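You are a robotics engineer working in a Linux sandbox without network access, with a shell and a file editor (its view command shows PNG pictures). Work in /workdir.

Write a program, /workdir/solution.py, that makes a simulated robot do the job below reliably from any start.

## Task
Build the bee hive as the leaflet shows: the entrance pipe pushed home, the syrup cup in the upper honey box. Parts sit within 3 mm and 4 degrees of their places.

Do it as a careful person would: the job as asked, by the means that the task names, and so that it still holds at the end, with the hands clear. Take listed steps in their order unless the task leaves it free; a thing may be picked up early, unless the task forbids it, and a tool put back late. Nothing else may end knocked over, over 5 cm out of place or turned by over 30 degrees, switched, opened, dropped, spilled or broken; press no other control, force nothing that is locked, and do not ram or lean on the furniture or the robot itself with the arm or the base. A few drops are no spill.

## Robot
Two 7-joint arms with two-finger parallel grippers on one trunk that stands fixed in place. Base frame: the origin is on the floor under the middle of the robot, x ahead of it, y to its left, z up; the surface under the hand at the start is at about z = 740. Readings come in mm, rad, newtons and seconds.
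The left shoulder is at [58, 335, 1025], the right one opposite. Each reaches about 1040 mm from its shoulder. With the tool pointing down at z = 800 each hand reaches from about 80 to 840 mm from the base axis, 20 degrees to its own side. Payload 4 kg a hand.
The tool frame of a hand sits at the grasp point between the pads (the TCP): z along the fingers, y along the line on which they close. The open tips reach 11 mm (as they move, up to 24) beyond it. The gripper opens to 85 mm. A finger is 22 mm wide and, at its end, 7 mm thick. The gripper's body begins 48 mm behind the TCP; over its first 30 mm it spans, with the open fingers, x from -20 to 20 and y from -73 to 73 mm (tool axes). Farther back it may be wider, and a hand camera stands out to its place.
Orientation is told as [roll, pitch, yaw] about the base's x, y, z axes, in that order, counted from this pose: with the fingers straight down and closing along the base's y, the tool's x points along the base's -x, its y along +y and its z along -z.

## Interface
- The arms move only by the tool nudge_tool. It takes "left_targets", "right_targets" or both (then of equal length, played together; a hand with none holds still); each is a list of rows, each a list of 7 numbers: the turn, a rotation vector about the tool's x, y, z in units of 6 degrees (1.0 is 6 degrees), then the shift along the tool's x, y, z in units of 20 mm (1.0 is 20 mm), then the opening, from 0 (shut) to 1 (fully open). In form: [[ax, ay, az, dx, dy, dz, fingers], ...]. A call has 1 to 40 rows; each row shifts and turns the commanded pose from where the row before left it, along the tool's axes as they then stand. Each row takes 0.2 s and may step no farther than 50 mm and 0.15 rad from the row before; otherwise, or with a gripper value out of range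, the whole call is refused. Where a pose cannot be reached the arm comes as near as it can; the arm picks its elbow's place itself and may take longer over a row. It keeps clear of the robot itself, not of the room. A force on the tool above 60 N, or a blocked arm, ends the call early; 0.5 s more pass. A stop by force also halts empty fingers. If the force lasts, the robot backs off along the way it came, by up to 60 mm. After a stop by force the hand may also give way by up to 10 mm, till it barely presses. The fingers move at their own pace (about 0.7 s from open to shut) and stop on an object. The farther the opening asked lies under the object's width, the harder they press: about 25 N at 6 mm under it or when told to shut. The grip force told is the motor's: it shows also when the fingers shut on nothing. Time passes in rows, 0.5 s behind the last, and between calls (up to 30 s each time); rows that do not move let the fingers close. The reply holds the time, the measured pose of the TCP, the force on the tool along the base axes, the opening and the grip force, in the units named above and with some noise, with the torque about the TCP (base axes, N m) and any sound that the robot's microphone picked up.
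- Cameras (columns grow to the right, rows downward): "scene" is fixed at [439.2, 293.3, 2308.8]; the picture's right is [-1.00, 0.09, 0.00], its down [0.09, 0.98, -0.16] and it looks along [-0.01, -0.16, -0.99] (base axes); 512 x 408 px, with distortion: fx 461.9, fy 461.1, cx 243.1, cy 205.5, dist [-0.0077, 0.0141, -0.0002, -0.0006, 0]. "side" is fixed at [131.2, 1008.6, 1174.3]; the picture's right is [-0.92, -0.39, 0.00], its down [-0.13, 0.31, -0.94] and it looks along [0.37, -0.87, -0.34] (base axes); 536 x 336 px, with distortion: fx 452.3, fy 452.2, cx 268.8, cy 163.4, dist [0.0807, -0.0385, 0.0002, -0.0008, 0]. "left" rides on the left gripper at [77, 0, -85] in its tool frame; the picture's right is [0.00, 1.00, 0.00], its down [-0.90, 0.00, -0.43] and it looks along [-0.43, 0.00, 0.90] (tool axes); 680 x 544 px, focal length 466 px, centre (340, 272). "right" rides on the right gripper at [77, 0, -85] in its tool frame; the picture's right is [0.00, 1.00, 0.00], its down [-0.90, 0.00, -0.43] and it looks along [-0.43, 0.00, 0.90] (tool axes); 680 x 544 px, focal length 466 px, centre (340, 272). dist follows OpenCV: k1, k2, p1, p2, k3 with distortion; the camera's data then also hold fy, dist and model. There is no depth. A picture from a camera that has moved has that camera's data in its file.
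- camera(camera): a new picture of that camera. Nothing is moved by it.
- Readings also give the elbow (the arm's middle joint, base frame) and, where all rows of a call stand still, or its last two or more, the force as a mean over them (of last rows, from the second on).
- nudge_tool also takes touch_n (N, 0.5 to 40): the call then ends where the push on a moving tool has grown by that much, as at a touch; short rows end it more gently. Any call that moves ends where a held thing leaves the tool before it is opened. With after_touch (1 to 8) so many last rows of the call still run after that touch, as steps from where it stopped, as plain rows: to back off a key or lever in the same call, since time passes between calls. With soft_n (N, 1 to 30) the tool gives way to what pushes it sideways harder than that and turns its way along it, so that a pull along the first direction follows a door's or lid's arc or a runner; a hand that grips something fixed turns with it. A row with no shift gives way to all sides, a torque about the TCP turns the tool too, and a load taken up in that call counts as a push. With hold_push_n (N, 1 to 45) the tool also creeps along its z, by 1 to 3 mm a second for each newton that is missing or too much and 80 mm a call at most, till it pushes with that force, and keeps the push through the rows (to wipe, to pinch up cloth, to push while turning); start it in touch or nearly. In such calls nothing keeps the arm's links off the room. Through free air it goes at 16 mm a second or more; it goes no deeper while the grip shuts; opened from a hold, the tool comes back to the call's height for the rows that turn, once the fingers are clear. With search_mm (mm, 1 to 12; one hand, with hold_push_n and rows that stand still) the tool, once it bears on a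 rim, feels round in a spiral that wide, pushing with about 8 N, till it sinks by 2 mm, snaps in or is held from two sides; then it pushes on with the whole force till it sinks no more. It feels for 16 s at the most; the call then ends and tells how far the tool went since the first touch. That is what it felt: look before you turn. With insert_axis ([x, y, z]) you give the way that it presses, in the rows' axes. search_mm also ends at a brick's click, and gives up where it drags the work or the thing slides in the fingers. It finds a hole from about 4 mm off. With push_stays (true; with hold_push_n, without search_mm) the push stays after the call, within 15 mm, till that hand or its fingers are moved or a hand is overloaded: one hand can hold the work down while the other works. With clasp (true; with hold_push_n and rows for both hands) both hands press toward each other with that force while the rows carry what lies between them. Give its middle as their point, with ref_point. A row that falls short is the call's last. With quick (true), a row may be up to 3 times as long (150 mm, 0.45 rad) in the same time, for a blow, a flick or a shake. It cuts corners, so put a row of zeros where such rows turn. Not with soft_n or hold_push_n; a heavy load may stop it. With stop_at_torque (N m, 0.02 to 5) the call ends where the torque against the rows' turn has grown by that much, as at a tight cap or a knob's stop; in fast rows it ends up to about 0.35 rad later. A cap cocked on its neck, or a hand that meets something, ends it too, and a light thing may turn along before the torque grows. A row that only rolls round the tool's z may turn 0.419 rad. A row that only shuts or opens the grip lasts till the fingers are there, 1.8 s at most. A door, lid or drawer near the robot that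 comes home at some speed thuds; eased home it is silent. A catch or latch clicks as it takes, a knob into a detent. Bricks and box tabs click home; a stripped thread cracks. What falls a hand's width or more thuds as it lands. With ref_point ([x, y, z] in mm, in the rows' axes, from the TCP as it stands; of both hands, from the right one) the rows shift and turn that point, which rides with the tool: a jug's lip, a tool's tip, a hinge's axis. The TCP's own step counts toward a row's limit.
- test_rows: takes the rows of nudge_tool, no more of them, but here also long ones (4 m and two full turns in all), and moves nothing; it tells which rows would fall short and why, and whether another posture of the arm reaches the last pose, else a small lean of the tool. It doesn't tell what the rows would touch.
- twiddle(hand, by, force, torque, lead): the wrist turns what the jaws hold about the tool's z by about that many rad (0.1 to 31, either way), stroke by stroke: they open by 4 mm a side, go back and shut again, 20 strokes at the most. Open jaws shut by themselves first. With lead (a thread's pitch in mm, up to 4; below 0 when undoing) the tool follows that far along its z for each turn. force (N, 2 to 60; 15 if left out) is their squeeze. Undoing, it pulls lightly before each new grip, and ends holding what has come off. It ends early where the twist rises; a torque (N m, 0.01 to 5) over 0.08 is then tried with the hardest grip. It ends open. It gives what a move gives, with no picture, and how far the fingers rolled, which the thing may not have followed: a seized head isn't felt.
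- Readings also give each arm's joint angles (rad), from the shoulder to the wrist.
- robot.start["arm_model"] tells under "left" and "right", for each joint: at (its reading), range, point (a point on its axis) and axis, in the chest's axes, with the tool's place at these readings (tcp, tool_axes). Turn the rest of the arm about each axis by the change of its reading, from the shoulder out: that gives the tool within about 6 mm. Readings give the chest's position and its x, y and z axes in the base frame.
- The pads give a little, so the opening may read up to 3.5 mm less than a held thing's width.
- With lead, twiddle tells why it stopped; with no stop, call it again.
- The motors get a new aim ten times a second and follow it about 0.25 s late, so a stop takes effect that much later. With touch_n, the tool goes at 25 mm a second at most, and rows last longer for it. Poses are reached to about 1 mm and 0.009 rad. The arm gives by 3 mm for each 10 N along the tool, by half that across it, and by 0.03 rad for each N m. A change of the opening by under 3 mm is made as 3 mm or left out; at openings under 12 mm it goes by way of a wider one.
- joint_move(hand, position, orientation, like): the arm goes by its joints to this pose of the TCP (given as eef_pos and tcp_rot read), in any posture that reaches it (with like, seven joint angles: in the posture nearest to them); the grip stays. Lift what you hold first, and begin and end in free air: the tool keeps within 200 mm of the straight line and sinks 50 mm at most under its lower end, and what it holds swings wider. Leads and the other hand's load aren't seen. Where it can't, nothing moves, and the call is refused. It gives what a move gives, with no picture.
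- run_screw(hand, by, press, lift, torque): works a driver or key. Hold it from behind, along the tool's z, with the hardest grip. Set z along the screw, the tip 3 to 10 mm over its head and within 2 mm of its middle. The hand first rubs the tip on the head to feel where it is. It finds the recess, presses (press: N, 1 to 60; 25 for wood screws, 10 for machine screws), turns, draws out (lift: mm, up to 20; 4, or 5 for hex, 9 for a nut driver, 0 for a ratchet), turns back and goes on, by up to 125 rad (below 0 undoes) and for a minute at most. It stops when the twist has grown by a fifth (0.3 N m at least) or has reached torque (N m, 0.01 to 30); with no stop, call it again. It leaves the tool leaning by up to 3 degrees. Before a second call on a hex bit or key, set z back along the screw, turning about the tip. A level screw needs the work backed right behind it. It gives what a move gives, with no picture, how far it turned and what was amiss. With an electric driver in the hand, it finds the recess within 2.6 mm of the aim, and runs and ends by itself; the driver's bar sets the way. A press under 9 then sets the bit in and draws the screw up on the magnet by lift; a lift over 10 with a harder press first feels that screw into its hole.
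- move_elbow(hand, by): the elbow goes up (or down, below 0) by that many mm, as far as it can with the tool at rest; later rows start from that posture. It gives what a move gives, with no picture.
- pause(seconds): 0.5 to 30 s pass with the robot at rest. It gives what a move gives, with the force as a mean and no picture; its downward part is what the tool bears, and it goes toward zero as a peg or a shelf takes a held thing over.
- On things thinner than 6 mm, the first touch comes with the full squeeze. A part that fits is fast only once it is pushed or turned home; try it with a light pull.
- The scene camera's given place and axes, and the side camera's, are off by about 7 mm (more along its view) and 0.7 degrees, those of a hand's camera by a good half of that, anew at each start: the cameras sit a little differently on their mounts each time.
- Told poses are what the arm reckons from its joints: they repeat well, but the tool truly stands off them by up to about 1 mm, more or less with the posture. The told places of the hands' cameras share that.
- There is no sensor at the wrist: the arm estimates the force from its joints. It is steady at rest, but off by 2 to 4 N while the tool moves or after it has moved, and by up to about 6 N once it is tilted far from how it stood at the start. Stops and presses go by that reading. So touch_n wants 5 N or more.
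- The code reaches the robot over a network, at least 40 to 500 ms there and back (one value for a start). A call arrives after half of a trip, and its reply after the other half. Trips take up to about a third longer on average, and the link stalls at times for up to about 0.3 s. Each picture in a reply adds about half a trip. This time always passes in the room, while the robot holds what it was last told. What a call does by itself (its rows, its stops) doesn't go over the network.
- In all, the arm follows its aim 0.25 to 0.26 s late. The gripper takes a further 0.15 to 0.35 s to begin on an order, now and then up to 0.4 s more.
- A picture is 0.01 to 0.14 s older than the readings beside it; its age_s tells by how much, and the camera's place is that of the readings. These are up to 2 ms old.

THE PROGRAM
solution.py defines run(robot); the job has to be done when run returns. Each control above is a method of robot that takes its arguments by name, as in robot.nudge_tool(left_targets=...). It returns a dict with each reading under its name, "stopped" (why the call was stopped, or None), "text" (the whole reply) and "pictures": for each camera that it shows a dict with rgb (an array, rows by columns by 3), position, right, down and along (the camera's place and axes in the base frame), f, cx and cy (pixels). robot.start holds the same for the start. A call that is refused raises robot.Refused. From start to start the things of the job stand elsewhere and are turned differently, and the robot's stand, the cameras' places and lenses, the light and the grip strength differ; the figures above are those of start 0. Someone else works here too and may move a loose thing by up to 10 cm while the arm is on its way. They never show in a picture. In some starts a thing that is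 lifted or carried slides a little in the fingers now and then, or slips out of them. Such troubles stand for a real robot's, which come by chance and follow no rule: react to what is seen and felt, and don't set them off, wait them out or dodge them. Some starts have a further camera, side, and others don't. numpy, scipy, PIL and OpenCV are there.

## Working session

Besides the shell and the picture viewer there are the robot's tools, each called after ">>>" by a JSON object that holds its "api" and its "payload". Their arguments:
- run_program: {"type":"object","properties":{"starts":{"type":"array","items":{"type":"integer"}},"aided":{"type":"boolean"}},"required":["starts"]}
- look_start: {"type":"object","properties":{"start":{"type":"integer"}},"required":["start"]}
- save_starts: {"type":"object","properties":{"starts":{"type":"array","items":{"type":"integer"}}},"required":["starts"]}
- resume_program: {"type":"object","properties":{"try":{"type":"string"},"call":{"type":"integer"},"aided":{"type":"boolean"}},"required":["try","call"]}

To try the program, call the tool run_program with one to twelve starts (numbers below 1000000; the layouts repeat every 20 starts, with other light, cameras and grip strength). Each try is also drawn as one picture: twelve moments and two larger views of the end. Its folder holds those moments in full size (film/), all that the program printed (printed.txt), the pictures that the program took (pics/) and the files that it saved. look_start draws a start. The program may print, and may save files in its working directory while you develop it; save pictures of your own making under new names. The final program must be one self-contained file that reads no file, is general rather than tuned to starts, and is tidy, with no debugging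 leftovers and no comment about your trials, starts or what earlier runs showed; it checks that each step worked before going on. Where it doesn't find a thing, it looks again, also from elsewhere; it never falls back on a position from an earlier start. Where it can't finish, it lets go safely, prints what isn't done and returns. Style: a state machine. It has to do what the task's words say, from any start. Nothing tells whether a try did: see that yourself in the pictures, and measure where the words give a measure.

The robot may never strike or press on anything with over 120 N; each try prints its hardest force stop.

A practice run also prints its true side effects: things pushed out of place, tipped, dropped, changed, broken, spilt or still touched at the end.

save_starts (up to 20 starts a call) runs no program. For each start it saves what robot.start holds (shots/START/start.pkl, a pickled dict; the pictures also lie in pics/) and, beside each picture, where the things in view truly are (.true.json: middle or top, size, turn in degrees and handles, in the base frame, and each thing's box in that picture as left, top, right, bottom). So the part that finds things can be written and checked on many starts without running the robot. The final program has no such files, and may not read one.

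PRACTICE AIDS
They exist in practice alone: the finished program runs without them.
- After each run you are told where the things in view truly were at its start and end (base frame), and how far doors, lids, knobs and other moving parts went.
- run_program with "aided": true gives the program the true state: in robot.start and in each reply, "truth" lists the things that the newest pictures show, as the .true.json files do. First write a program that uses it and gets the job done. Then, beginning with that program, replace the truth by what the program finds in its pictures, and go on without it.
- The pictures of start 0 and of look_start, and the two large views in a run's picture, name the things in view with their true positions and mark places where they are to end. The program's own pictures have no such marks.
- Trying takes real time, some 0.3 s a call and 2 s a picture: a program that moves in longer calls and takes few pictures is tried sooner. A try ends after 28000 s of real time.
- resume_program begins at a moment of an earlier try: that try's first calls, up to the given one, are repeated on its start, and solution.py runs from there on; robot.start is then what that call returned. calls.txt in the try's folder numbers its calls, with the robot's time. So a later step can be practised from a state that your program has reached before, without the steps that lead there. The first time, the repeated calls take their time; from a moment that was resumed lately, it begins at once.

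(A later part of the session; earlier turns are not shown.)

```bash
cd /workdir && ls -la . src dev runs && cat src/a_geom.py dev/shapes_p.py
```

```text
.:
total 60
drwxr-xr-x  8 agent agent  4096 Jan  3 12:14 .
drwxr-xr-x 22 root  root   4096 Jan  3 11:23 ..
drwxr-xr-x  2 agent agent  4096 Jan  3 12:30 dev
drwxr-xr-x  2 agent agent  4096 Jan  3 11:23 pics
drwxr-xr-x 10 agent agent  4096 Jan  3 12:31 runs
drwxr-xr-x 22 agent agent  4096 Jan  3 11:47 shots
-rw-r--r--  1 agent agent 28245 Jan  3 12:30 solution.py
drwxr-xr-x  2 agent agent  4096 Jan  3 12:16 src
drwxr-xr-x  3 agent agent  4096 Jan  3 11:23 start0

dev:
total 64
drwxr-xr-x 2 agent agent 4096 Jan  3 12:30 .
drwxr-xr-x 8 agent agent 4096 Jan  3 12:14 ..
-rw-r--r-- 1 agent agent 1272 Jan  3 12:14 ba0.py
-rw-r--r-- 1 agent agent 4314 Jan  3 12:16 ba1.py
-rw-r--r-- 1 agent agent 3974 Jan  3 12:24 exp1.py
-rw-r--r-- 1 agent agent 1623 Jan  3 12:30 exp2.py
-rw-r--r-- 1 agent agent 1965 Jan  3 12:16 exp_common.py
-rw-r--r-- 1 agent agent 2949 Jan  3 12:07 lib0.py
-rw-r--r-- 1 agent agent  593 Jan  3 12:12 meas.py
-rw-r--r-- 1 agent agent  735 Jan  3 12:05 mont.py
-rw-r--r-- 1 agent agent 8214 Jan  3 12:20 shapes_p.py
-rw-r--r-- 1 agent agent  617 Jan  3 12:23 t1.py
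-rw-r--r-- 1 agent agent 1467 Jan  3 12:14 vp.py

runs:
total 40
drwxr-xr-x 10 agent agent 4096 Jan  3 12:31 .
drwxr-xr-x  8 agent agent 4096 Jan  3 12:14 ..
drwxr-xr-x  3 agent agent 4096 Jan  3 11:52 002_start4
drwxr-xr-x  4 agent agent 4096 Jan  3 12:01 003_start2
drwxr-xr-x  4 agent agent 4096 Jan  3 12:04 004_start2
drwxr-xr-x  4 agent agent 4096 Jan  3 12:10 005_start2
drwxr-xr-x  4 agent agent 4096 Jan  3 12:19 006_start2
drwxr-xr-x  4 agent agent 4096 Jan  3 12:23 007_start2
drwxr-xr-x  4 agent agent 4096 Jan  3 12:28 008_start2
drwxr-xr-x  4 agent agent 4096 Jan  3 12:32 009_start3

src:
total 32
drwxr-xr-x 2 agent agent 4096 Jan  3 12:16 .
drwxr-xr-x 8 agent agent 4096 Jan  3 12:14 ..
-rw-r--r-- 1 agent agent 1911 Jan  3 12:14 a_geom.py
-rw-r--r-- 1 agent agent 8830 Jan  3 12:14 c_fit.py
-rw-r--r-- 1 agent agent 5702 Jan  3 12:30 e_arm.py
"""Builds the bee hive as its leaflet shows.

Lengths are in mm and angles in rad. A pose is a 4 x 4 matrix. A part's frame has its origin in the
middle of its underside, z up and y toward the back of the hive, where the pegs are.
"""
import itertools

import cv2
import numpy as np
from scipy import ndimage, optimize
from scipy.spatial.transform import Rotation

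DEG = np.pi / 180
X, Y, Z = np.eye(3)
HANDS = ("left", "right")
TABLE_Z = 740.0


# ---------------------------------------------------------------- poses

def pose(position=(0, 0, 0), rotation=np.eye(3)):
    matrix = np.eye(4)
    matrix[:3, :3], matrix[:3, 3] = rotation, position
    return matrix


def shift(x=0.0, y=0.0, z=0.0):
    return pose((x, y, z))


def turn(vector):
    return pose(rotation=Rotation.from_rotvec(vector).as_matrix())


def upright(x, y, z, yaw):
    return shift(x, y, z) @ turn(yaw * Z)


def inverse(matrix):
    return pose(-matrix[:3, :3].T @ matrix[:3, 3], matrix[:3, :3].T)


def carry(matrix, points):
    return np.asarray(points, float) @ matrix[:3, :3].T + matrix[:3, 3]


def nudged(matrix, step):
    """The pose shifted by step[:3] and turned by step[3:], both in its own axes."""
    return matrix @ pose(step[:3], Rotation.from_rotvec(step[3:]).as_matrix())


def step_between(first, second):
    """The step for which nudged(first, step) is second."""
    change = inverse(first) @ second
    return np.concatenate([change[:3, 3], Rotation.from_matrix(change[:3, :3]).as_rotvec()])


def yaw_of(matrix):
    return np.arctan2(matrix[1, 0] - matrix[0, 1], matrix[0, 0] + matrix[1, 1])


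def tilt_of(matrix):
    return np.arccos(np.clip(matrix[2, 2], -1, 1))


def wrap(angle):
    return (angle + np.pi) % (2 * np.pi) - np.pi


def unit(vectors):
    return vectors / np.maximum(np.linalg.norm(vectors, axis=-1, keepdims=True), 1e-9)


def norm(vector):
    return float(np.linalg.norm(vector))


# ---------------------------------------------------------------- shapes

class Shape:
    """A rigid thing: convex solids that hide and collide, edges to be found, and coloured spots."""

    def __init__(self):
        self.solids, self.edge_rows, self.spot_rows = [], [], []

    def solid(self, corners):
        hull = ConvexHull(np.asarray(corners, float))
        planes = np.unique(np.round(hull.equations, 5), axis=0)
        self.solids.append((planes[:, :3], -planes[:, 3], hull.points[hull.vertices]))

    def block(self, xs, ys, zs):
        self.solid(list(itertools.product(xs, ys, zs)))

    def rod(self, start, end, radius, sides=10):
        start, end = np.array(start, float), np.array(end, float)
        ring = circle(end - start, radius, sides)[0]
        self.solid(np.vstack([start + ring, end + ring]))

    def edge(self, start, end, radius=0.0, facing=(0, 0, 0), tag=0, pitch=4.0, margin=2.0, count=None):
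        """A straight edge, or with a radius the outline of a rod or of a rounding that faces one way."""
        start, end = np.array(start, float), np.array(end, float)
        length, along = norm(end - start), unit(end - start)
        facing = unit(np.array(facing, float))
        count = count or max(2, int(round(round(length, -1) / pitch)))
        for distance in np.linspace(margin, length - margin, count):
            for side in ((radius, -radius) if radius else (0.0,)):
                self.edge_rows.append([*(start + distance * along), *along, side, *facing, tag])

    def loop(self, corners, **options):
        for start, end in zip(corners, np.roll(corners, -1, axis=0)):
            self.edge(start, end, **options)

    def round_edge(self, middle, axis, radius, count, tag=0):
        for offset, along in zip(*circle(axis, radius, count)):
            self.edge_rows.append([*(np.array(middle) + offset), *along, 0, 0, 0, 0, tag])

    def rounded_block(self, xs, ys, zs, radius, pitch=4.0, frame=np.eye(4)):
        low, high = np.array([xs, ys, zs], float).T
        self.solid(carry(frame, list(itertools.product(*zip(low + 0.45 * radius, high - 0.45 * radius)))))
        for axis in range(3):
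            for signs in itertools.product((-1, 1), repeat=2):
                facing = np.insert(np.array(signs, float), axis, 0)
                start = np.where(facing > 0, high - radius, low + radius)
                end = np.where(facing == 0, high - radius, start)
                self.edge(*carry(frame, [start, end]), radius, frame[:3, :3] @ facing, pitch=pitch, margin=1.0)

    def done(self):
        self.edges = np.array(self.edge_rows).reshape(-1, 11)
        return self


def circle(axis, radius, count):
    """Offsets and tangents of points round an axis."""
    axis = unit(np.array(axis, float))
    first = unit(np.cross(axis, X if abs(axis[0]) < 0.9 else Y))
    angles = (np.arange(count)[:, None] + 0.5) * 2 * np.pi / count
    offsets = np.cos(angles) * first + np.sin(angles) * np.cross(axis, first)
    return radius * offsets, np.cross(axis, offsets)


def square(half, z):
    return np.array([(-half, -half, z), (half, -half, z), (half, half, z), (-half, half, z)], float)


P = dict(half=65.2, inner=47.0, peg=56.0, pegr=3.0, pegh=13.0, tipr=1.7, hfloor=22.0, hnest=49.3, hbrood=39.2, hhoney=31.2,
         plate=3.0, ringo=20.5, ringi=17.7, ringh=9.0, broodhole=25.0, fhalf=64.8, ffront=100.0, fr=2.7, holez=23.5, holer=7.2,
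         cupr=17.0, cupi=14.0, cuph=24.0, chalf=65.0, cth=3.0, choler=3.8, knobr=11.0, knobh=20.0,
         rx=85.0, ry=77.9, slope=18.9, apex=49.7, barw=9.0, barl=70.0, barh=63.6, barr=2.0, rth=5.8,
         headw=11.85, headl=10.85, headr=1.5, stemr=7.0, steml=36.0, stemtip=5.0, bore=4.0, taper=3.0)
PEG, KEY = 1, 2


def add_pegs(shape, top):
    for x in (-P['peg'], P['peg']):
        shape.rod((x, P['peg'], top), (x, P['peg'], top + P['pegh'] - 2), P['pegr'] - 0.3, 8)
        shape.edge((x, P['peg'], top), (x, P['peg'], top + P['pegh'] - 3), P['pegr'], tag=PEG, margin=1.5, count=3)
        shape.round_edge((x, P['peg'], top + P['pegh']), Z, P['tipr'], 6, tag=PEG)


def floor_shape():
    shape = Shape()
    shape.rounded_block((-P['fhalf'], P['fhalf']), (-P['ffront'], P['fhalf']), (0, P['hfloor']), P['fr'])
    add_pegs(shape, P['hfloor'])
    return shape.done()


def box_shape(kind):
    shape, height, half, inner = Shape(), P['h' + kind], P['half'], P['inner']
    for side in (-1, 1):
        shape.block((-half, half), (side * inner, side * half), (0, height))
        shape.block((side * inner, side * half), (-half, half), (0, height))
    for size, z in ((half, height), (inner, height), (half, 0), (inner, 0 if kind == "nest" else P['plate'])):
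        if kind == 'honey' and z == P['plate']:
            for x in (-inner, inner):
                shape.edge((x, -36, z), (x, 36, z))
        else:
            shape.loop(square(size, z))
    for corner in square(half, 0):
        shape.edge(corner, corner + height * Z)
    add_pegs(shape, height)
    if kind == "nest":
        for y in (-half, -inner):
            shape.round_edge((0, y, P['holez']), Y, P['holer'], 12, tag=KEY)
    if kind == "brood":
        shape.loop(square(P['broodhole'], P['plate']), tag=KEY)
    if kind == "honey":
        for radius in (P['ringi'], P['ringo']):
            shape.round_edge((0, 0, P['ringh']), Z, radius, 24, tag=KEY)
    return shape.done()


def cup_shape():
    shape = Shape()
    shape.rod((0, 0, 0), (0, 0, P['cuph']), P['cupr'] - 0.2, 16)
    shape.edge((0, 0, 0), (0, 0, P['cuph']), P['cupr'], count=6)
    for radius, z in ((P['cupr'], P['cuph']), (P['cupi'], P['cuph']), (P['cupr'], 0)):
        shape.round_edge((0, 0, z), Z, radius, 32)
    return shape.done()


def cover_shape():
    shape, half = Shape(), P['chalf']
    shape.block((-half, half), (-half, half), (0, P['cth']))
    shape.loop(square(half, P['cth']))
    for x in (-P['peg'], P['peg']):
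        shape.round_edge((x, P['peg'], P['cth']), Z, P['choler'], 12, tag=PEG)
    shape.rod((0, 0, P['cth']), (0, 0, P['knobh'] - 0.5), P['knobr'] - 0.3, 16)
    shape.edge((0, 0, P['cth']), (0, 0, P['knobh'] - 2), P['knobr'], tag=KEY, count=4)
    shape.round_edge((0, 0, P['cth']), Z, P['knobr'], 20, tag=KEY)
    return shape.done()


def roof_shape():
    shape = Shape()
    shape.block((-65, 65), (-65, 65), (0, 20))
    shape.solid([(x, y, z) for y in (-65, 65) for x, z in ((-65, 20), (65, 20), (0, 45))])
    for flip in (0, np.pi):
        frame = turn(flip * Z) @ shift(z=P['apex']) @ turn(P['slope'] * DEG * Y)
        shape.rounded_block((-0.5, P['rx']), (-P['ry'], P['ry']), (-P['rth'], 0), 0.6, frame=frame)
    shape.rounded_block((-P['barw'], P['barw']), (-P['barl'], P['barl']), (40, P['barh']), P['barr'])
    return shape.done()


def pipe_shape():
    shape, w, l = Shape(), P['headw'], P['headl']
    shape.rounded_block((-w, w), (-l, l), (0, 2 * w), P['headr'], pitch=2.0)
    shape.rod((0, l, w), (0, P['steml'] - 1, w), P['stemr'] - 0.3, 12)
    shape.edge((0, l, w), (0, P['steml'] - 3, w), P['stemr'], tag=KEY, count=10)
    shape.round_edge((0, P['steml'], w), Y, P['stemtip'], 12, tag=KEY)
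    shape.round_edge((0, l, w), Y, P['stemr'], 12, tag=KEY)
    shape.round_edge((0, -l, w), Y, P['bore'], 16, tag=KEY)
    return shape.done()


def make(kind):
    return box_shape(kind) if kind in ('nest', 'brood', 'honey') else globals()[kind + '_shape']()


def finger_reach(gap):
    """How far the finger tips stand beyond the TCP."""
    return 57.15 * np.sqrt(1 - (gap / 114.3 - 0.096) ** 2) - 32.6


def gripper_shape(gap, margin=0.0):
    shape, tip, face, m = Shape(), finger_reach(gap), gap / 2, margin
    for s in (-1, 1):
        shape.block((-11 - m, 11 + m), (s * (face - m), s * (face + 7.5 + m)), (tip - 38 - m, tip + m))
        shape.solid([(x, s * y, z) for x in (-8.5 - m, 8.5 + m) for y, z in
                     ((face + 5, tip), (face + 12.5 + m, tip + m), (face + 22 + m, tip - 38), (face + 5, tip - 38))])
        shape.solid([(x, s * y, z) for x in (-20 - m, 20 + m) for y, z in
                     ((face + 5 - m, tip - 37 + m), (face + 34 + m, tip - 37 + m), (min(face + 62, 75) + m, -60), (0, -60), (0, -90), (70, -90))])
    return shape.done()
```

```bash
cd /workdir && cat src/c_fit.py src/e_arm.py
```

```text
# ---------------------------------------------------------------- pictures

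class View:
    """A picture with its camera's pose (x right, y down, z along the view)."""

    def __init__(self, picture, mount=np.zeros(6)):
        axes = np.array([picture["right"], picture["down"], picture["along"]], float).T
        self.told = pose(picture["position"], Rotation.from_matrix(axes).as_matrix())
        self.camera = nudged(self.told, mount)
        self.focus = np.array([picture["f"], picture.get("fy", picture["f"])])
        self.middle = np.array([picture["cx"], picture["cy"]]) - 0.5
        self.radial = np.array(picture.get("dist", np.zeros(5)))[:2]
        self.rgb = np.asarray(picture["rgb"], np.float32)
        self.size = np.array(self.rgb.shape[1::-1])
        self.hiders = []
        opponent = np.array([[1 / 3, 1 / 3, 1 / 3], [1.2, -1.2, 0], [0.3, 0.6, -0.9]], np.float32)
        self.channels = cv2.GaussianBlur(self.rgb, (0, 0), 0.7) @ opponent.T

    def project(self, points):
        local = carry(inverse(self.camera), points)
        flat = local[..., :2] / np.maximum(local[..., 2:], 1e-3)
        spread = np.minimum((flat ** 2).sum(-1, keepdims=True), 2.0)
        return flat * (1 + self.radial[0] * spread + self.radial[1] * spread ** 2) * self.focus + self.middle

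    def shows(self, points, bodies, border=3):
        """Which points lie in the picture with none of the (shape, pose) bodies in front."""
        pixels = self.project(points)
        shown = ((pixels >= border) & (pixels < self.size - 1 - border)).all(-1)
        shown[shown] = ~hidden(points[shown], self.camera[:3, 3], list(bodies) + self.hiders)
        return shown


def hidden(points, eye, bodies, skin=0.12):
    """Which points have a solid between them and the eye."""
    blocked = np.zeros(len(points), bool)
    for shape, place in bodies:
        back = inverse(place)
        starts = carry(back, points)
        rays = carry(back, eye) - starts
        for normals, offsets, _ in shape.solids:
            room, rate = offsets - skin - starts @ normals.T, rays @ normals.T
            limit = room / np.where(np.abs(rate) < 1e-9, 1e-9, rate)
            enter = np.where(rate < -1e-9, limit, 0).max(1, initial=0)
            leave = np.where(rate >= -1e-9, limit, 1).min(1, initial=1)
            blocked |= enter < leave
    return blocked


def sample(image, pixels):
    flat = np.asarray(pixels, np.float32).reshape(pixels.shape[0], -1, 2)
    values = cv2.remap(image, flat, None, cv2.INTER_LINEAR, borderMode=cv2.BORDER_REPLICATE)
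    return values.reshape(pixels.shape[:-1] + image.shape[2:])


class Outline:
    """The edge points of a shape that a view should show, and how they move with the shape's pose."""

    def __init__(self, view, shape, place, others=(), keep=None):
        rows = shape.edges
        spine, along, radius, facing = rows[:, :3], rows[:, 3:6], rows[:, 6:7], rows[:, 7:10]
        eye = carry(inverse(place), view.camera[:3, 3])
        across = unit(np.cross(along, eye - spine))
        local = spine + radius * across
        if keep is None:
            keep = ~facing.any(1) | ((np.sign(radius) * across * facing).sum(1) > 0.68)
            keep[keep] = view.shows(carry(place, local[keep]), [(shape, place), *others])
        self.keep, self.local, self.tags = keep, local[keep], rows[keep, 10]
        self.pixels = view.project(carry(place, self.local))
        slopes = np.stack([view.project(carry(place, self.local + 0.1 * axis)) - self.pixels
                           for axis in np.eye(3)], -1) / 0.1
        self.tangents = unit(np.einsum("nij,nj->ni", slopes, along[keep]))
        self.normals = self.tangents[:, ::-1] * (1, -1)
        by_shift = np.einsum("ni,nij->nj", self.normals, slopes)
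        self.jacobian = np.hstack([by_shift, np.cross(self.local, by_shift)])
        self.view = view

    def profiles(self, reach):
        """Edge strength across each point, in half pixels from -reach to reach."""
        steps = np.arange(-2 * reach - 1, 2 * reach + 2) / 2
        line = self.pixels[:, None] + steps[:, None] * self.normals[:, None]
        width = np.where(self.tags == PEG, 0.5, 1.5)[:, None, None] * self.tangents[:, None]
        colours = sum(sample(self.view.channels, line + k * width) for k in (-1, 0, 1)) / 3
        level = ndimage.uniform_filter1d(colours[..., 0], 13, axis=1, mode="nearest")[:, 1:-1] + 25
        return np.linalg.norm(colours[:, 2:] - colours[:, :-2], axis=-1) / level

    def crowding(self):
        """Low weight for points that have another edge of the shape right beside them."""
        gaps = self.pixels[None] - self.pixels[:, None]
        sideways = np.abs((gaps * self.normals[:, None]).sum(-1))
        lengthways = np.abs((gaps * self.tangents[:, None]).sum(-1))
        parallel = np.abs(self.tangents @ self.tangents.T) > 0.95
        apart = np.linalg.norm(self.local[None] - self.local[:, None], axis=-1) > 12
        return np.where((parallel & apart & (sideways < 3) & (lengthways < 5)).any(1), 0.15, 1.0)

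    def matches(self, reach):
        """The offset of the best nearby edge from each point, and how clear that edge is (0 to 1)."""
        strength = self.profiles(reach + 1)
        before, here, after = strength[:, :-2], strength[:, 1:-1], strength[:, 2:]
        offsets = (np.arange(here.shape[1]) - (here.shape[1] - 1) / 2) / 2
        worth = np.where((here >= before) & (here > after), here, 0) * np.exp(-(offsets / reach) ** 2)
        best = np.arange(len(worth)), worth.argmax(1)
        bend = np.minimum(before[best] - 2 * here[best] + after[best], -1e-6)
        offset = offsets[best[1]] + np.clip((before[best] - after[best]) / (4 * bend), -0.25, 0.25)
        return offset, np.where(worth[best] > 0, clearness(here[best]), 0)


def clearness(strength):
    return strength ** 2 / (strength ** 2 + 0.03 ** 2)


class Fit:
    """A shape's pose as fitted to a picture, with the share of its edges that were found."""

    def __init__(self, place, support=0.0, count=0, information=np.zeros((6, 6)), tag_support=(0, 0, 0)):
        self.place, self.support, self.count = place, support, count
        self.information, self.tag_support = information, tag_support


def coarse_step(outline, directions):
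    """The mix of the given pose steps (each from -1 to 1) that lays the outline on the most edges."""
    moves = outline.jacobian @ directions.T
    spans = np.percentile(np.abs(moves), 90, axis=0)
    reach = int(min(60, np.abs(moves).sum(1).max() + 2))
    coarseness = max(1.5, (np.prod(2 * spans + 1) / 6000) ** (1 / len(spans)))
    worth = clearness(outline.profiles(reach) / 2)
    worth = ndimage.gaussian_filter1d(worth, 0.8 * coarseness, axis=1)
    grid = np.array(list(itertools.product(
        *[np.linspace(-1, 1, 2 * int(np.ceil(span / coarseness)) + 1) for span in spans])), np.float32)
    columns = np.clip(np.rint(2 * (grid @ moves.T.astype(np.float32) + reach)), 0, 4 * reach).astype(np.int32)
    scores = worth[np.arange(len(moves)), columns] @ outline.crowding()
    return grid[np.argmax(scores * (1 - 0.02 * (grid ** 2).sum(1)))] @ directions


def fit_shape(view, shape, start, spread, search=None, others=()):
    """Fits a shape's edges to the picture.

    spread holds the expected error of the start pose (six values, or six rows of pose steps);
    search holds the pose steps over which a coarse search is made first.
    """
    spread = np.diag(spread) if np.ndim(spread) == 1 else spread
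    prior = np.linalg.inv(spread.T @ spread)
    place, outline = start, Outline(view, shape, start, others)
    if len(outline.pixels) < 12:
        return Fit(start)
    if search is not None:
        place = nudged(place, coarse_step(outline, search))
    keep = None
    for reach, fresh in ((4, True), (3, False), (3, False), (2, True), (2, False), (2, False)):
        outline = Outline(view, shape, place, others, None if fresh else keep)
        if len(outline.pixels) < 12:
            return Fit(start)
        if fresh:
            keep, crowding = outline.keep, outline.crowding()
        offset, clear = outline.matches(reach)
        step, anchor = np.zeros(6), prior @ step_between(place, start)
        for _ in range(4):
            miss = offset - outline.jacobian @ step
            weight = crowding * clear / (1 + (miss / (0.3 * reach)) ** 2) ** 2
            information = outline.jacobian.T * weight @ outline.jacobian
            step = np.linalg.solve(information + prior, outline.jacobian.T @ (weight * offset) + anchor)
        place = nudged(place, step)
    found = clear * np.exp(-0.5 * (miss / 0.8) ** 2)
    by_tag = [found[outline.tags == tag].sum() / max(4, (outline.tags == tag).sum()) for tag in range(3)]
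    return Fit(place, np.average(found, weights=crowding), len(found), information, by_tag)


# ---------------------------------------------------------------- arms

DOWN = turn(np.pi * Y)
OPEN = 85.0
UPPER_ARM, FOREARM, WRIST_TO_TCP = 420.8, 314.3, 309.5


def tool_pose(position, heading, lean=0.0):
    """A tool that points down with its camera toward heading, its wrist leaning away from the camera."""
    return upright(*position, heading + np.pi) @ turn(lean * Y) @ DOWN


def split(tool):
    """The tool's orientation as the camera's heading and a swing out of the vertical."""
    level = tool @ inverse(DOWN)
    heading = yaw_of(level) + np.pi
    return heading, Rotation.from_matrix((turn((np.pi - heading) * Z) @ level)[:3, :3]).as_rotvec()


def between(start, end, long_way=False, pivot=(0, 0, 0), pitch=40.0):
    """Tool poses from start to end; the pivot, a point that rides with the tool, goes straight."""
    (heading, swing), (end_heading, end_swing) = split(start), split(end)
    roll = wrap(end_heading - heading)
    roll -= 2 * np.pi * np.sign(roll) * long_way
    first, last = carry(start, pivot), carry(end, pivot)
    turning = abs(roll) + norm(end_swing - swing)
    count = int(np.ceil(max((norm(last - first) + turning * norm(pivot)) / pitch, turning / 0.13, 1)))
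    return [upright(*(first + k * (last - first)), heading + k * roll + np.pi) @ turn(swing + k * (end_swing - swing))
            @ DOWN @ shift(*-np.array(pivot)) for k in np.arange(1, count + 1) / count]


class Arm:
    """One arm with its gripper and hand camera."""

    def __init__(self, rig, name):
        self.rig, self.name, self.side = rig, name, 1 if name == "left" else -1
        chest = pose(rig.reading["chest position"], np.array(rig.reading["chest axes"]).T)
        self.shoulder = carry(chest, rig.reading["arm_model"][name]["point"][1])
        self.aim, self.opening = self.tool(), OPEN
        self.mount = np.zeros(6)
        self.park_pose = tool_pose((330, self.side * 430, 1090), self.side * 20 * DEG)

    def read(self, what):
        return np.array(self.rig.reading[f"{self.name}_{what}"], float)

    def tool(self):
        rotation = Rotation.from_euler("xyz", self.read("tcp_rot")).as_matrix()
        return pose(self.read("eef_pos"), rotation) @ DOWN

    def gap(self):
        return float(self.read("finger_gap"))

    def posture(self, tool):
        """The elbow, the wrist, the wrist's bend and its roll with the elbow up and a little outward."""
        wrist = tool[:3, 3] - WRIST_TO_TCP * tool[:3, 2]
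        span, along = norm(wrist - self.shoulder), unit(wrist - self.shoulder)
        up = unit(Z - along[2] * along)
        out = 0.96 * up + 0.28 * self.side * np.cross(up, along)
        ahead = min((UPPER_ARM ** 2 - FOREARM ** 2 + span ** 2) / (2 * span), UPPER_ARM)
        elbow = self.shoulder + ahead * along + np.sqrt(UPPER_ARM ** 2 - ahead ** 2) * out
        forearm = unit(wrist - elbow) @ tool[:3, :3]
        return elbow, wrist, np.arccos(forearm[2]), np.arctan2(forearm[1], forearm[0])

    def strain(self, tool):
        """How near the pose brings the arm to its limits: 0 is easy, over 1 is out of reach."""
        _, wrist, bend, roll = self.posture(tool)
        span = norm(wrist - self.shoulder)
        return max(0, (span - 640) / 80, (360 - span) / 80, (bend - 1.7) / 0.25, (0.55 - bend) / 0.3,
                   (abs(roll) - 2.2) / 0.6)

    def way(self, start, end, **options):
        """Poses from start to end, rolling the way round that keeps the wrist off its stop."""
        poses = between(start, end, **options)
        rolls = [self.posture(tool)[3] for tool in [start] + poses]
        if len(poses) > 3 and np.abs(np.unwrap(rolls)).max() > np.pi:
            return between(start, end, long_way=True, **options)
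        return poses

    def rows(self, poses):
        steps = map(step_between, [self.aim] + poses[:-1], poses)
        return [[*map(float, step[3:] / (6 * DEG)), *map(float, step[:3] / 20), self.opening / OPEN] for step in steps]

    def play(self, poses, **options):
        """Runs through the poses; returns why the arm stopped early, or None."""
        for first in range(0, len(poses), 40):
            batch = poses[first:first + 40]
            stopped = self.rig.call("nudge_tool", **{f"{self.name}_targets": self.rows(batch)}, **options)["stopped"]
            self.aim = self.tool() if stopped or "hold_push_n" in options else batch[-1]
            if stopped:
                return stopped
        return None

    def move(self, *waypoints, pitch=40.0, **options):
        poses = []
        for waypoint in waypoints:
            poses += self.way(poses[-1] if poses else self.aim, waypoint, pitch=pitch)
        return self.play(poses, **options)

    def grip(self, opening):
        self.opening = opening
        self.play([self.aim])

    def unwind(self, tool):
        """Goes to the pose by the joints, into the posture with the elbow up."""
        _, wrist, bend, roll = self.posture(tool)
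        bearing = np.arctan2(*(wrist - self.shoulder)[1::-1])
        self.rig.call("joint_move", hand=self.name, position=list(map(float, tool[:3, 3])),
                      orientation=list(map(float, Rotation.from_matrix((tool @ inverse(DOWN))[:3, :3]).as_euler("xyz"))),
                      like=list(map(float, [-self.side * bearing - 0.2, 0.3, -0.3, 1.6, 0.1, bend, self.side * roll])))
        self.aim = self.tool()


CAMERA_AT, SIGHT = np.array([77.0, 0, -85.0]), np.array([-np.sin(16 * DEG), 0, np.cos(16 * DEG)])


def viewing_pose(target, distance, heading, lean):
    """A tool pose that has the target in the part of the picture that the fingers leave free."""
    return tool_pose(target, heading, lean) @ shift(*-(CAMERA_AT + distance * SIGHT))
```

```bash
cd /workdir && cat dev/exp_common.py dev/exp2.py dev/vp.py dev/mont.py; ls runs/009_start3 runs/009_start3/pics | head -80
```

```text
import pickle
from scipy.spatial import ConvexHull
KIND={'hive floor':'floor','nest box':'nest','brood box':'brood','honey box':'honey','syrup cup':'cup','inner cover':'cover','hive roof':'roof','entrance pipe':'pipe'}
def true_pose(t):
    k=KIND[t['name']]; T=upright(t['centre'][0],t['centre'][1],740 if t['foot_top_z'][0]<742 else t['foot_top_z'][0],t['yaw']*DEG)
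    if k=='floor': T=T@shift(0,17.5,0)
    if k=='pipe': T=T@shift(0,-12.5,0)
    return T
U=np.array([1,1,1,57.3,57.3,57.3])
class Rig:
    def __init__(s,robot):
        s.robot=robot; s.reading=dict(robot.start); s.n=0
    def call(s,m,**k):
        r=getattr(s.robot,m)(**k); s.reading.update(r)
        if r.get('stopped'): print('   STOP',r['stopped'][:150])
        for l in r['text'].split('\n'):
            if 'sound' in l or 'heard' in l or 'click' in l or 'thud' in l: print('   ',l)
        return r
    def look(s,arm,name=''):
        r=s.call('camera',camera=arm.name); v=View(r['pictures'][arm.name],arm.mount); v.hiders=[(gripper_shape(arm.gap(),2),arm.tool())]
        s.n+=1; pickle.dump({'pic':r['pictures'][arm.name],'truth':r.get('truth'),'hand':arm.name,'read':{k:v for k,v in s.reading.items() if k not in('pictures',)}}, open(f'p{s.n:03d}_{name}.pkl','wb'))
        return v
    def true(s,name):
        return [true_pose(t) for t in s.reading['truth'] if t['name']==name][0]
def st(arm,msg,T=None):
    print(msg,'err',np.round(step_between(arm.aim if T is None else T,arm.tool())*U,2),'F',arm.read('force'),'gap',arm.gap(),'t',arm.rig.reading['t'])
SR=np.array([[6,0,0,0,0,0],[0,6,0,0,0,0],[0,0,0,0,0,2*DEG]])
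def fit(v,k,T,spread=(3,3,.3,.002,.002,.05),others=(),search=SR):
    r=fit_shape(v,make(k),T,np.array(spread),search,others); print('  fit',k,np.round(step_between(T,r.place)*U,2),round(r.support,2),r.count); return r.place
def settle(arm,T,n=3):
    for i in range(n):
        arm.play([nudged(arm.aim,step_between(arm.tool(),T))]*2); st(arm,'  settle',T)
def run(robot):
    rig=Rig(robot); L,R=Arm(rig,'left'),Arm(rig,'right')
    truth=robot.start['truth']; pickle.dump(truth,open('truth0.pkl','wb'))
    for a in (L,R):
        a.move(shift(z=max(0,1090-a.aim[2,3]))@a.aim)
        a.unwind(a.park_pose); st(a,'park',a.park_pose); print(a.read('joint angles'),a.posture(a.tool())[2:])
    r=rig.call('camera',camera='scene'); pickle.dump({'pic':r['pictures']['scene'],'truth':r['truth'],'hand':None},open('p000_scene.pkl','wb'))
    for a in (L,R):
        s=a.side
        for x,y,h,l in ((560,520,90,10),(560,300,90,10),(560,80,90,10),(760,100,0,30),(760,440,0,30),(520,420,-90,0),(400,150,-30,10)):
            T=viewing_pose((x,s*y,760),430,s*h*DEG,l*DEG)
            a.play(a.way(a.aim,T)+[T]); st(a,'sv'); print('   ',round(a.strain(T),2),a.read('joint angles'),np.round(a.posture(T)[2:],2),np.round(a.posture(T)[0]-a.read('elbow')),round(T[2,3]))
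            rig.look(a,'sv')
        c=rig.true('nest box' if s>0 else 'brood box') if any(t['name']==('nest box' if s>0 else 'brood box') for t in rig.reading['truth']) else [true_pose(t) for t in truth if t['name']==('nest box' if s>0 else 'brood box')][0]
        for h,l in ((-100,0),(0,25),(100,10)):
            T=viewing_pose(c[:3,3]+[0,0,40],260,s*h*DEG,l*DEG)
            if a.strain(T)>1: print('skip',h,a.strain(T)); continue
            a.play(a.way(a.aim,T)+[T]); st(a,'cal'); print('   ',round(a.strain(T),2),a.read('joint angles'),np.round(a.posture(T)[2:],2),np.round(a.posture(T)[0]-a.read('elbow')),round(T[2,3]))
            rig.look(a,'cal')
        a.move(shift(z=1090-a.aim[2,3])@a.aim,a.park_pose)
import pickle,glob,sys
from scipy.spatial import ConvexHull
exec(open('/workdir/src/a_geom.py').read()); exec(open('/workdir/dev/shapes_p.py').read()); exec(open('/workdir/src/c_fit.py').read())
KIND={'hive floor':'floor','nest box':'nest','brood box':'brood','honey box':'honey','syrup cup':'cup','inner cover':'cover','hive roof':'roof','entrance pipe':'pipe'}
def true_pose(t):
    k=KIND[t['name']]; T=upright(t['centre'][0],t['centre'][1],740 if t['foot_top_z'][0]<742 else t['foot_top_z'][0],t['yaw']*DEG)
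    if k=='floor': T=T@shift(0,17.5,0)
    if k=='pipe': T=T@shift(0,-12.5,0)
    return k,T
def tool_of(read,h):
    return pose(read[h+'_eef_pos'],Rotation.from_euler('xyz',read[h+'_tcp_rot']).as_matrix()@np.diag([-1,1,-1.]))
def draw(view,items,s=2,gain=1.2):
    im=cv2.resize(np.clip(view.rgb[:,:,::-1]*gain,0,255).astype(np.uint8),None,fx=s,fy=s,interpolation=cv2.INTER_CUBIC)
    for sh,T,others in items:
        o=Outline(view,sh,T,others)
        if len(o.pixels)==0: continue
        off,cl=o.matches(2)
        for p,f,c in zip(o.pixels,off,cl):
            cv2.circle(im,tuple(int(round(v)) for v in (p+0.5)*s-0.5),1,(0,255,0) if abs(f)<1 and c>0.3 else (255,0,255),-1)
    return im
def draw_solids(im,view,sh,T,s=1):
    for n,d,c in sh.solids:
        w=carry(T,c); px=view.project(w)
        if (carry(inverse(view.camera),w)[:,2]>1).all():
            cv2.polylines(im,[cv2.convexHull(((px+0.5)*s).astype(np.int32))],True,(255,255,0),1)
import sys,pickle,cv2,numpy as np
def load(f):
    if f.endswith('.pkl'): return pickle.load(open(f,'rb'))['pic']['rgb'][:,:,::-1].copy()
    return cv2.imread(f)
def mont(ims,cols,out):
    h=max(i.shape[0] for i in ims); w=max(i.shape[1] for i in ims)
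    ims=[cv2.copyMakeBorder(i,0,h-i.shape[0],0,w-i.shape[1],0) for i in ims]
    while len(ims)%cols: ims.append(ims[0]*0)
    cv2.imwrite(out,np.vstack([np.hstack(ims[r:r+cols]) for r in range(0,len(ims),cols)]))
if __name__=='__main__':
    out,cols=sys.argv[1],int(sys.argv[2]); ims=[]
    for f in sys.argv[3:]:
        im=load(f); im=np.clip(im*1.3,0,255).astype(np.uint8); cv2.putText(im,f.split('/')[-1][:-4],(5,18),0,0.6,(0,255,0),1); ims.append(im)
    mont(ims,cols,out)
runs/009_start3:
calls.txt
film
film.png
p000_scene.pkl
p001_sv.pkl
p002_sv.pkl
p003_sv.pkl
p004_sv.pkl
p005_sv.pkl
p006_sv.pkl
p007_sv.pkl
p008_cal.pkl
p009_cal.pkl
p010_sv.pkl
p011_sv.pkl
p012_sv.pkl
p013_sv.pkl
p014_sv.pkl
p015_sv.pkl
p016_sv.pkl
p017_cal.pkl
p018_cal.pkl
p019_cal.pkl
pics
printed.txt
solution.py
truth0.pkl

runs/009_start3/pics:
000_left.json
000_left.png
000_right.json
000_right.png
000_scene.json
000_scene.png
000_side.json
000_side.png
007_scene.json
007_scene.png
009_left.json
009_left.png
012_left.json
012_left.png
014_left.json
014_left.png
017_left.json
017_left.png
019_left.json
019_left.png
022_left.json
022_left.png
024_left.json
024_left.png
027_left.json
027_left.png
030_left.json
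030_left.png
034_right.json
034_right.png
036_right.json
036_right.png
038_right.json
038_right.png
041_right.json
041_right.png
043_right.json
043_right.png
046_right.json
046_right.png
048_right.json
048_right.png
051_right.json
051_right.png
053_right.json
053_right.png
056_right.json
056_right.png
```

```bash
cd /workdir && cat runs/009_start3/printed.txt | head -90; python3 dev/mont.py /tmp/m.png 3 runs/009_start3/p000_scene.pkl runs/009_start3/p00[1-7]_sv.pkl runs/009_start3/p012_sv.pkl; python3 -c "
import cv2
im=cv2.imread('/tmp/m.png'); cv2.imwrite('/tmp/m.png',cv2.resize(im,None,fx=0.75,fy=0.75,interpolation=cv2.INTER_AREA))"
```

```text
park err [-0.16  0.15 -0.4   0.    0.17 -0.09] F [-0.1  0.6  0.1] gap 85.2 t 9.8
[-0.658 -0.052 -0.278  1.765 -0.016  1.422  0.031] (np.float64(1.4465720574083871), np.float64(0.2508118482248776))
park err [-0.57 -0.11 -0.2  -0.    0.23  0.2 ] F [-0.6  0.3 -1.5] gap 85.2 t 18.8
[-0.51  -0.056 -0.141  1.77  -0.007  1.424  0.017] (np.float64(1.444502543506826), np.float64(-0.2649489777978055))
sv err [-0.51  0.1   1.3  -0.    0.03  0.01] F [ 0.2  2.9 -0.6] gap 85.2 t 21.9
    0 [-0.307  0.501 -0.129  1.077  0.232  1.534 -1.381] [1.57 1.5 ] [-4. 34. -2.] 1091
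sv err [-0.53 -0.1   0.28  0.15 -0.09  0.12] F [-0.2  2.1 -0.2] gap 85.2 t 24.0
    0 [ 0.091  0.496 -0.19   1.086  0.257  1.614 -1.826] [1.64 1.94] [ 8. 28. -2.] 1091
sv err [-0.24 -0.8   0.33  0.17 -0.2   0.01] F [ 0.1  2.  -1. ] gap 85.2 t 26.3
    0.72 [ 0.504  0.754 -0.199  0.628  0.281  1.869 -2.157] [1.88 2.22] [7. 8. 1.] 1091
sv err [-0.55  0.3  -0.42 -0.3  -0.09 -0.18] F [ 0.2  1.4 -2.8] gap 85.2 t 30.2
    0 [ 0.199  0.463 -0.475  1.384  0.597  0.958 -0.841] [0.98 0.89] [ 6.  5. -1.] 1065
sv err [-0.64  0.    0.92 -0.13 -0.21 -0.08] F [-1.5  2.   0.8] gap 85.2 t 33.1
    0 [-0.71   0.391 -0.649  1.532  0.215  0.778  0.045] [ 0.77 -0.03] [-0. -3.  3.] 1065
sv err [-0.12  0.2   0.64 -0.29  0.29  0.1 ] F [-0.1 -0.7  1. ] gap 85.2 t 37.4
    0 [-0.672  0.534 -1.009  1.248  0.44   1.588  1.312] [ 1.52 -1.48] [-12. -59.  23.] 1088
sv err [-0.62 -0.07  0.36 -0.17 -0.15 -0.  ] F [-0.3  0.2 -0.3] gap 85.2 t 40.3
    0 [-0.471  0.061 -0.984  1.698  0.047  1.237  0.003] [1.26 0.22] [35. 48. -6.] 1091
cal err [-0.43  0.71  1.03 -0.17 -0.    0.3 ] F [ 1.6  0.6 -0.3] gap 85.2 t 43.4
    0 [-0.668  0.4   -1.068  1.955  0.41   1.028  1.164] [ 0.99 -1.27] [-12. -35.  12.] 945
skip 0 1.6094101813618025
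cal err [ 0.58 -0.36  1.01  0.17 -0.2  -0.01] F [1.7 1.1 1.1] gap 85.2 t 50.1
    0.51 [ 0.159  0.318 -0.274  1.878  0.255  1.073 -2.304] [1.13 2.51] [24. 44. -7.] 941
sv err [-1.04 -1.1   1.41 -0.2   0.08 -0.18] F [ 1.3 -0.5 -1.8] gap 85.2 t 57.3
    0 [-0.234  0.499  0.003  1.073  0.171  1.531 -1.335] [ 1.58 -1.51] [ -9. -49.  -4.] 1091
sv err [-0.98  0.4   1.11 -0.18  0.2  -0.29] F [-0.3  1.8 -2.3] gap 85.2 t 59.5
    0 [ 0.159  0.487 -0.072  1.093  0.206  1.604 -1.787] [ 1.65 -1.94] [ 12. -41.  -6.] 1091
sv err [-0.43  1.2   0.29 -0.2   0.08 -0.18] F [0.3 0.4 0.3] gap 85.2 t 61.8
    0.78 [ 0.55   0.747 -0.059  0.63   0.194  1.862 -2.117] [ 1.9  -2.21] [ 15. -17.  -6.] 1091
sv err [-1.38 -0.5   0.61  0.02 -0.09 -0.23] F [ 1.7  1.6 -0.7] gap 85.2 t 65.7
    0 [ 0.281  0.445 -0.347  1.388  0.525  0.934 -0.791] [ 0.99 -0.89] [ 13. -17.  -4.] 1065
sv err [-0.79 -0.2   1.18  0.16 -0.09 -0.08] F [ 1.3 -0.2  0.1] gap 85.2 t 68.4
    0 [-0.597  0.36  -0.473  1.538  0.091  0.768  0.147] [0.78 0.02] [ -3. -19.  -3.] 1065
sv err [-0.22  0.5   0.94 -0.    0.   -0.33] F [0.2 0.8 0.6] gap 85.2 t 72.7
    0 [-0.613  0.489 -0.869  1.253  0.367  1.559  1.377] [1.53 1.47] [-6. 38. 13.] 1088
sv err [-1.05 -0.23 -0.22  0.15 -0.2  -0.23] F [ 1.   1.1 -0.9] gap 85.2 t 75.6
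    0 [-0.344  0.049 -0.846  1.698  0.03   1.241  0.021] [ 1.26 -0.22] [ 37. -52.  -6.] 1091
cal err [ 1.06 -0.55  1.63  0.12  0.17 -0.42] F [ 0.6  0.9 -0.3] gap 85.2 t 78.7
    0 [-0.093  0.878 -0.88   1.108  0.639  1.417  1.073] [1.32 1.28] [-32.  62.  36.] 945
cal err [-0.74 -0.6  -0.21  0.54 -0.08 -0.29] F [ 1.6  1.5 -1.5] gap 85.2 t 83.0
    0 [ 0.25   0.387 -0.25   1.92   0.583  0.517 -0.922] [ 0.64 -1.18] [ 26. -41.  -9.] 927
cal err [-0.05  0.89  0.49 -0.08 -0.03 -0.21] F [ 0.2 -0.2 -1. ] gap 85.2 t 87.1
    0.31 [ 0.452  0.848  0.091  0.908  0.079  1.485 -2.143] [ 1.53 -2.32] [ 23. -45.  -8.] 941
```

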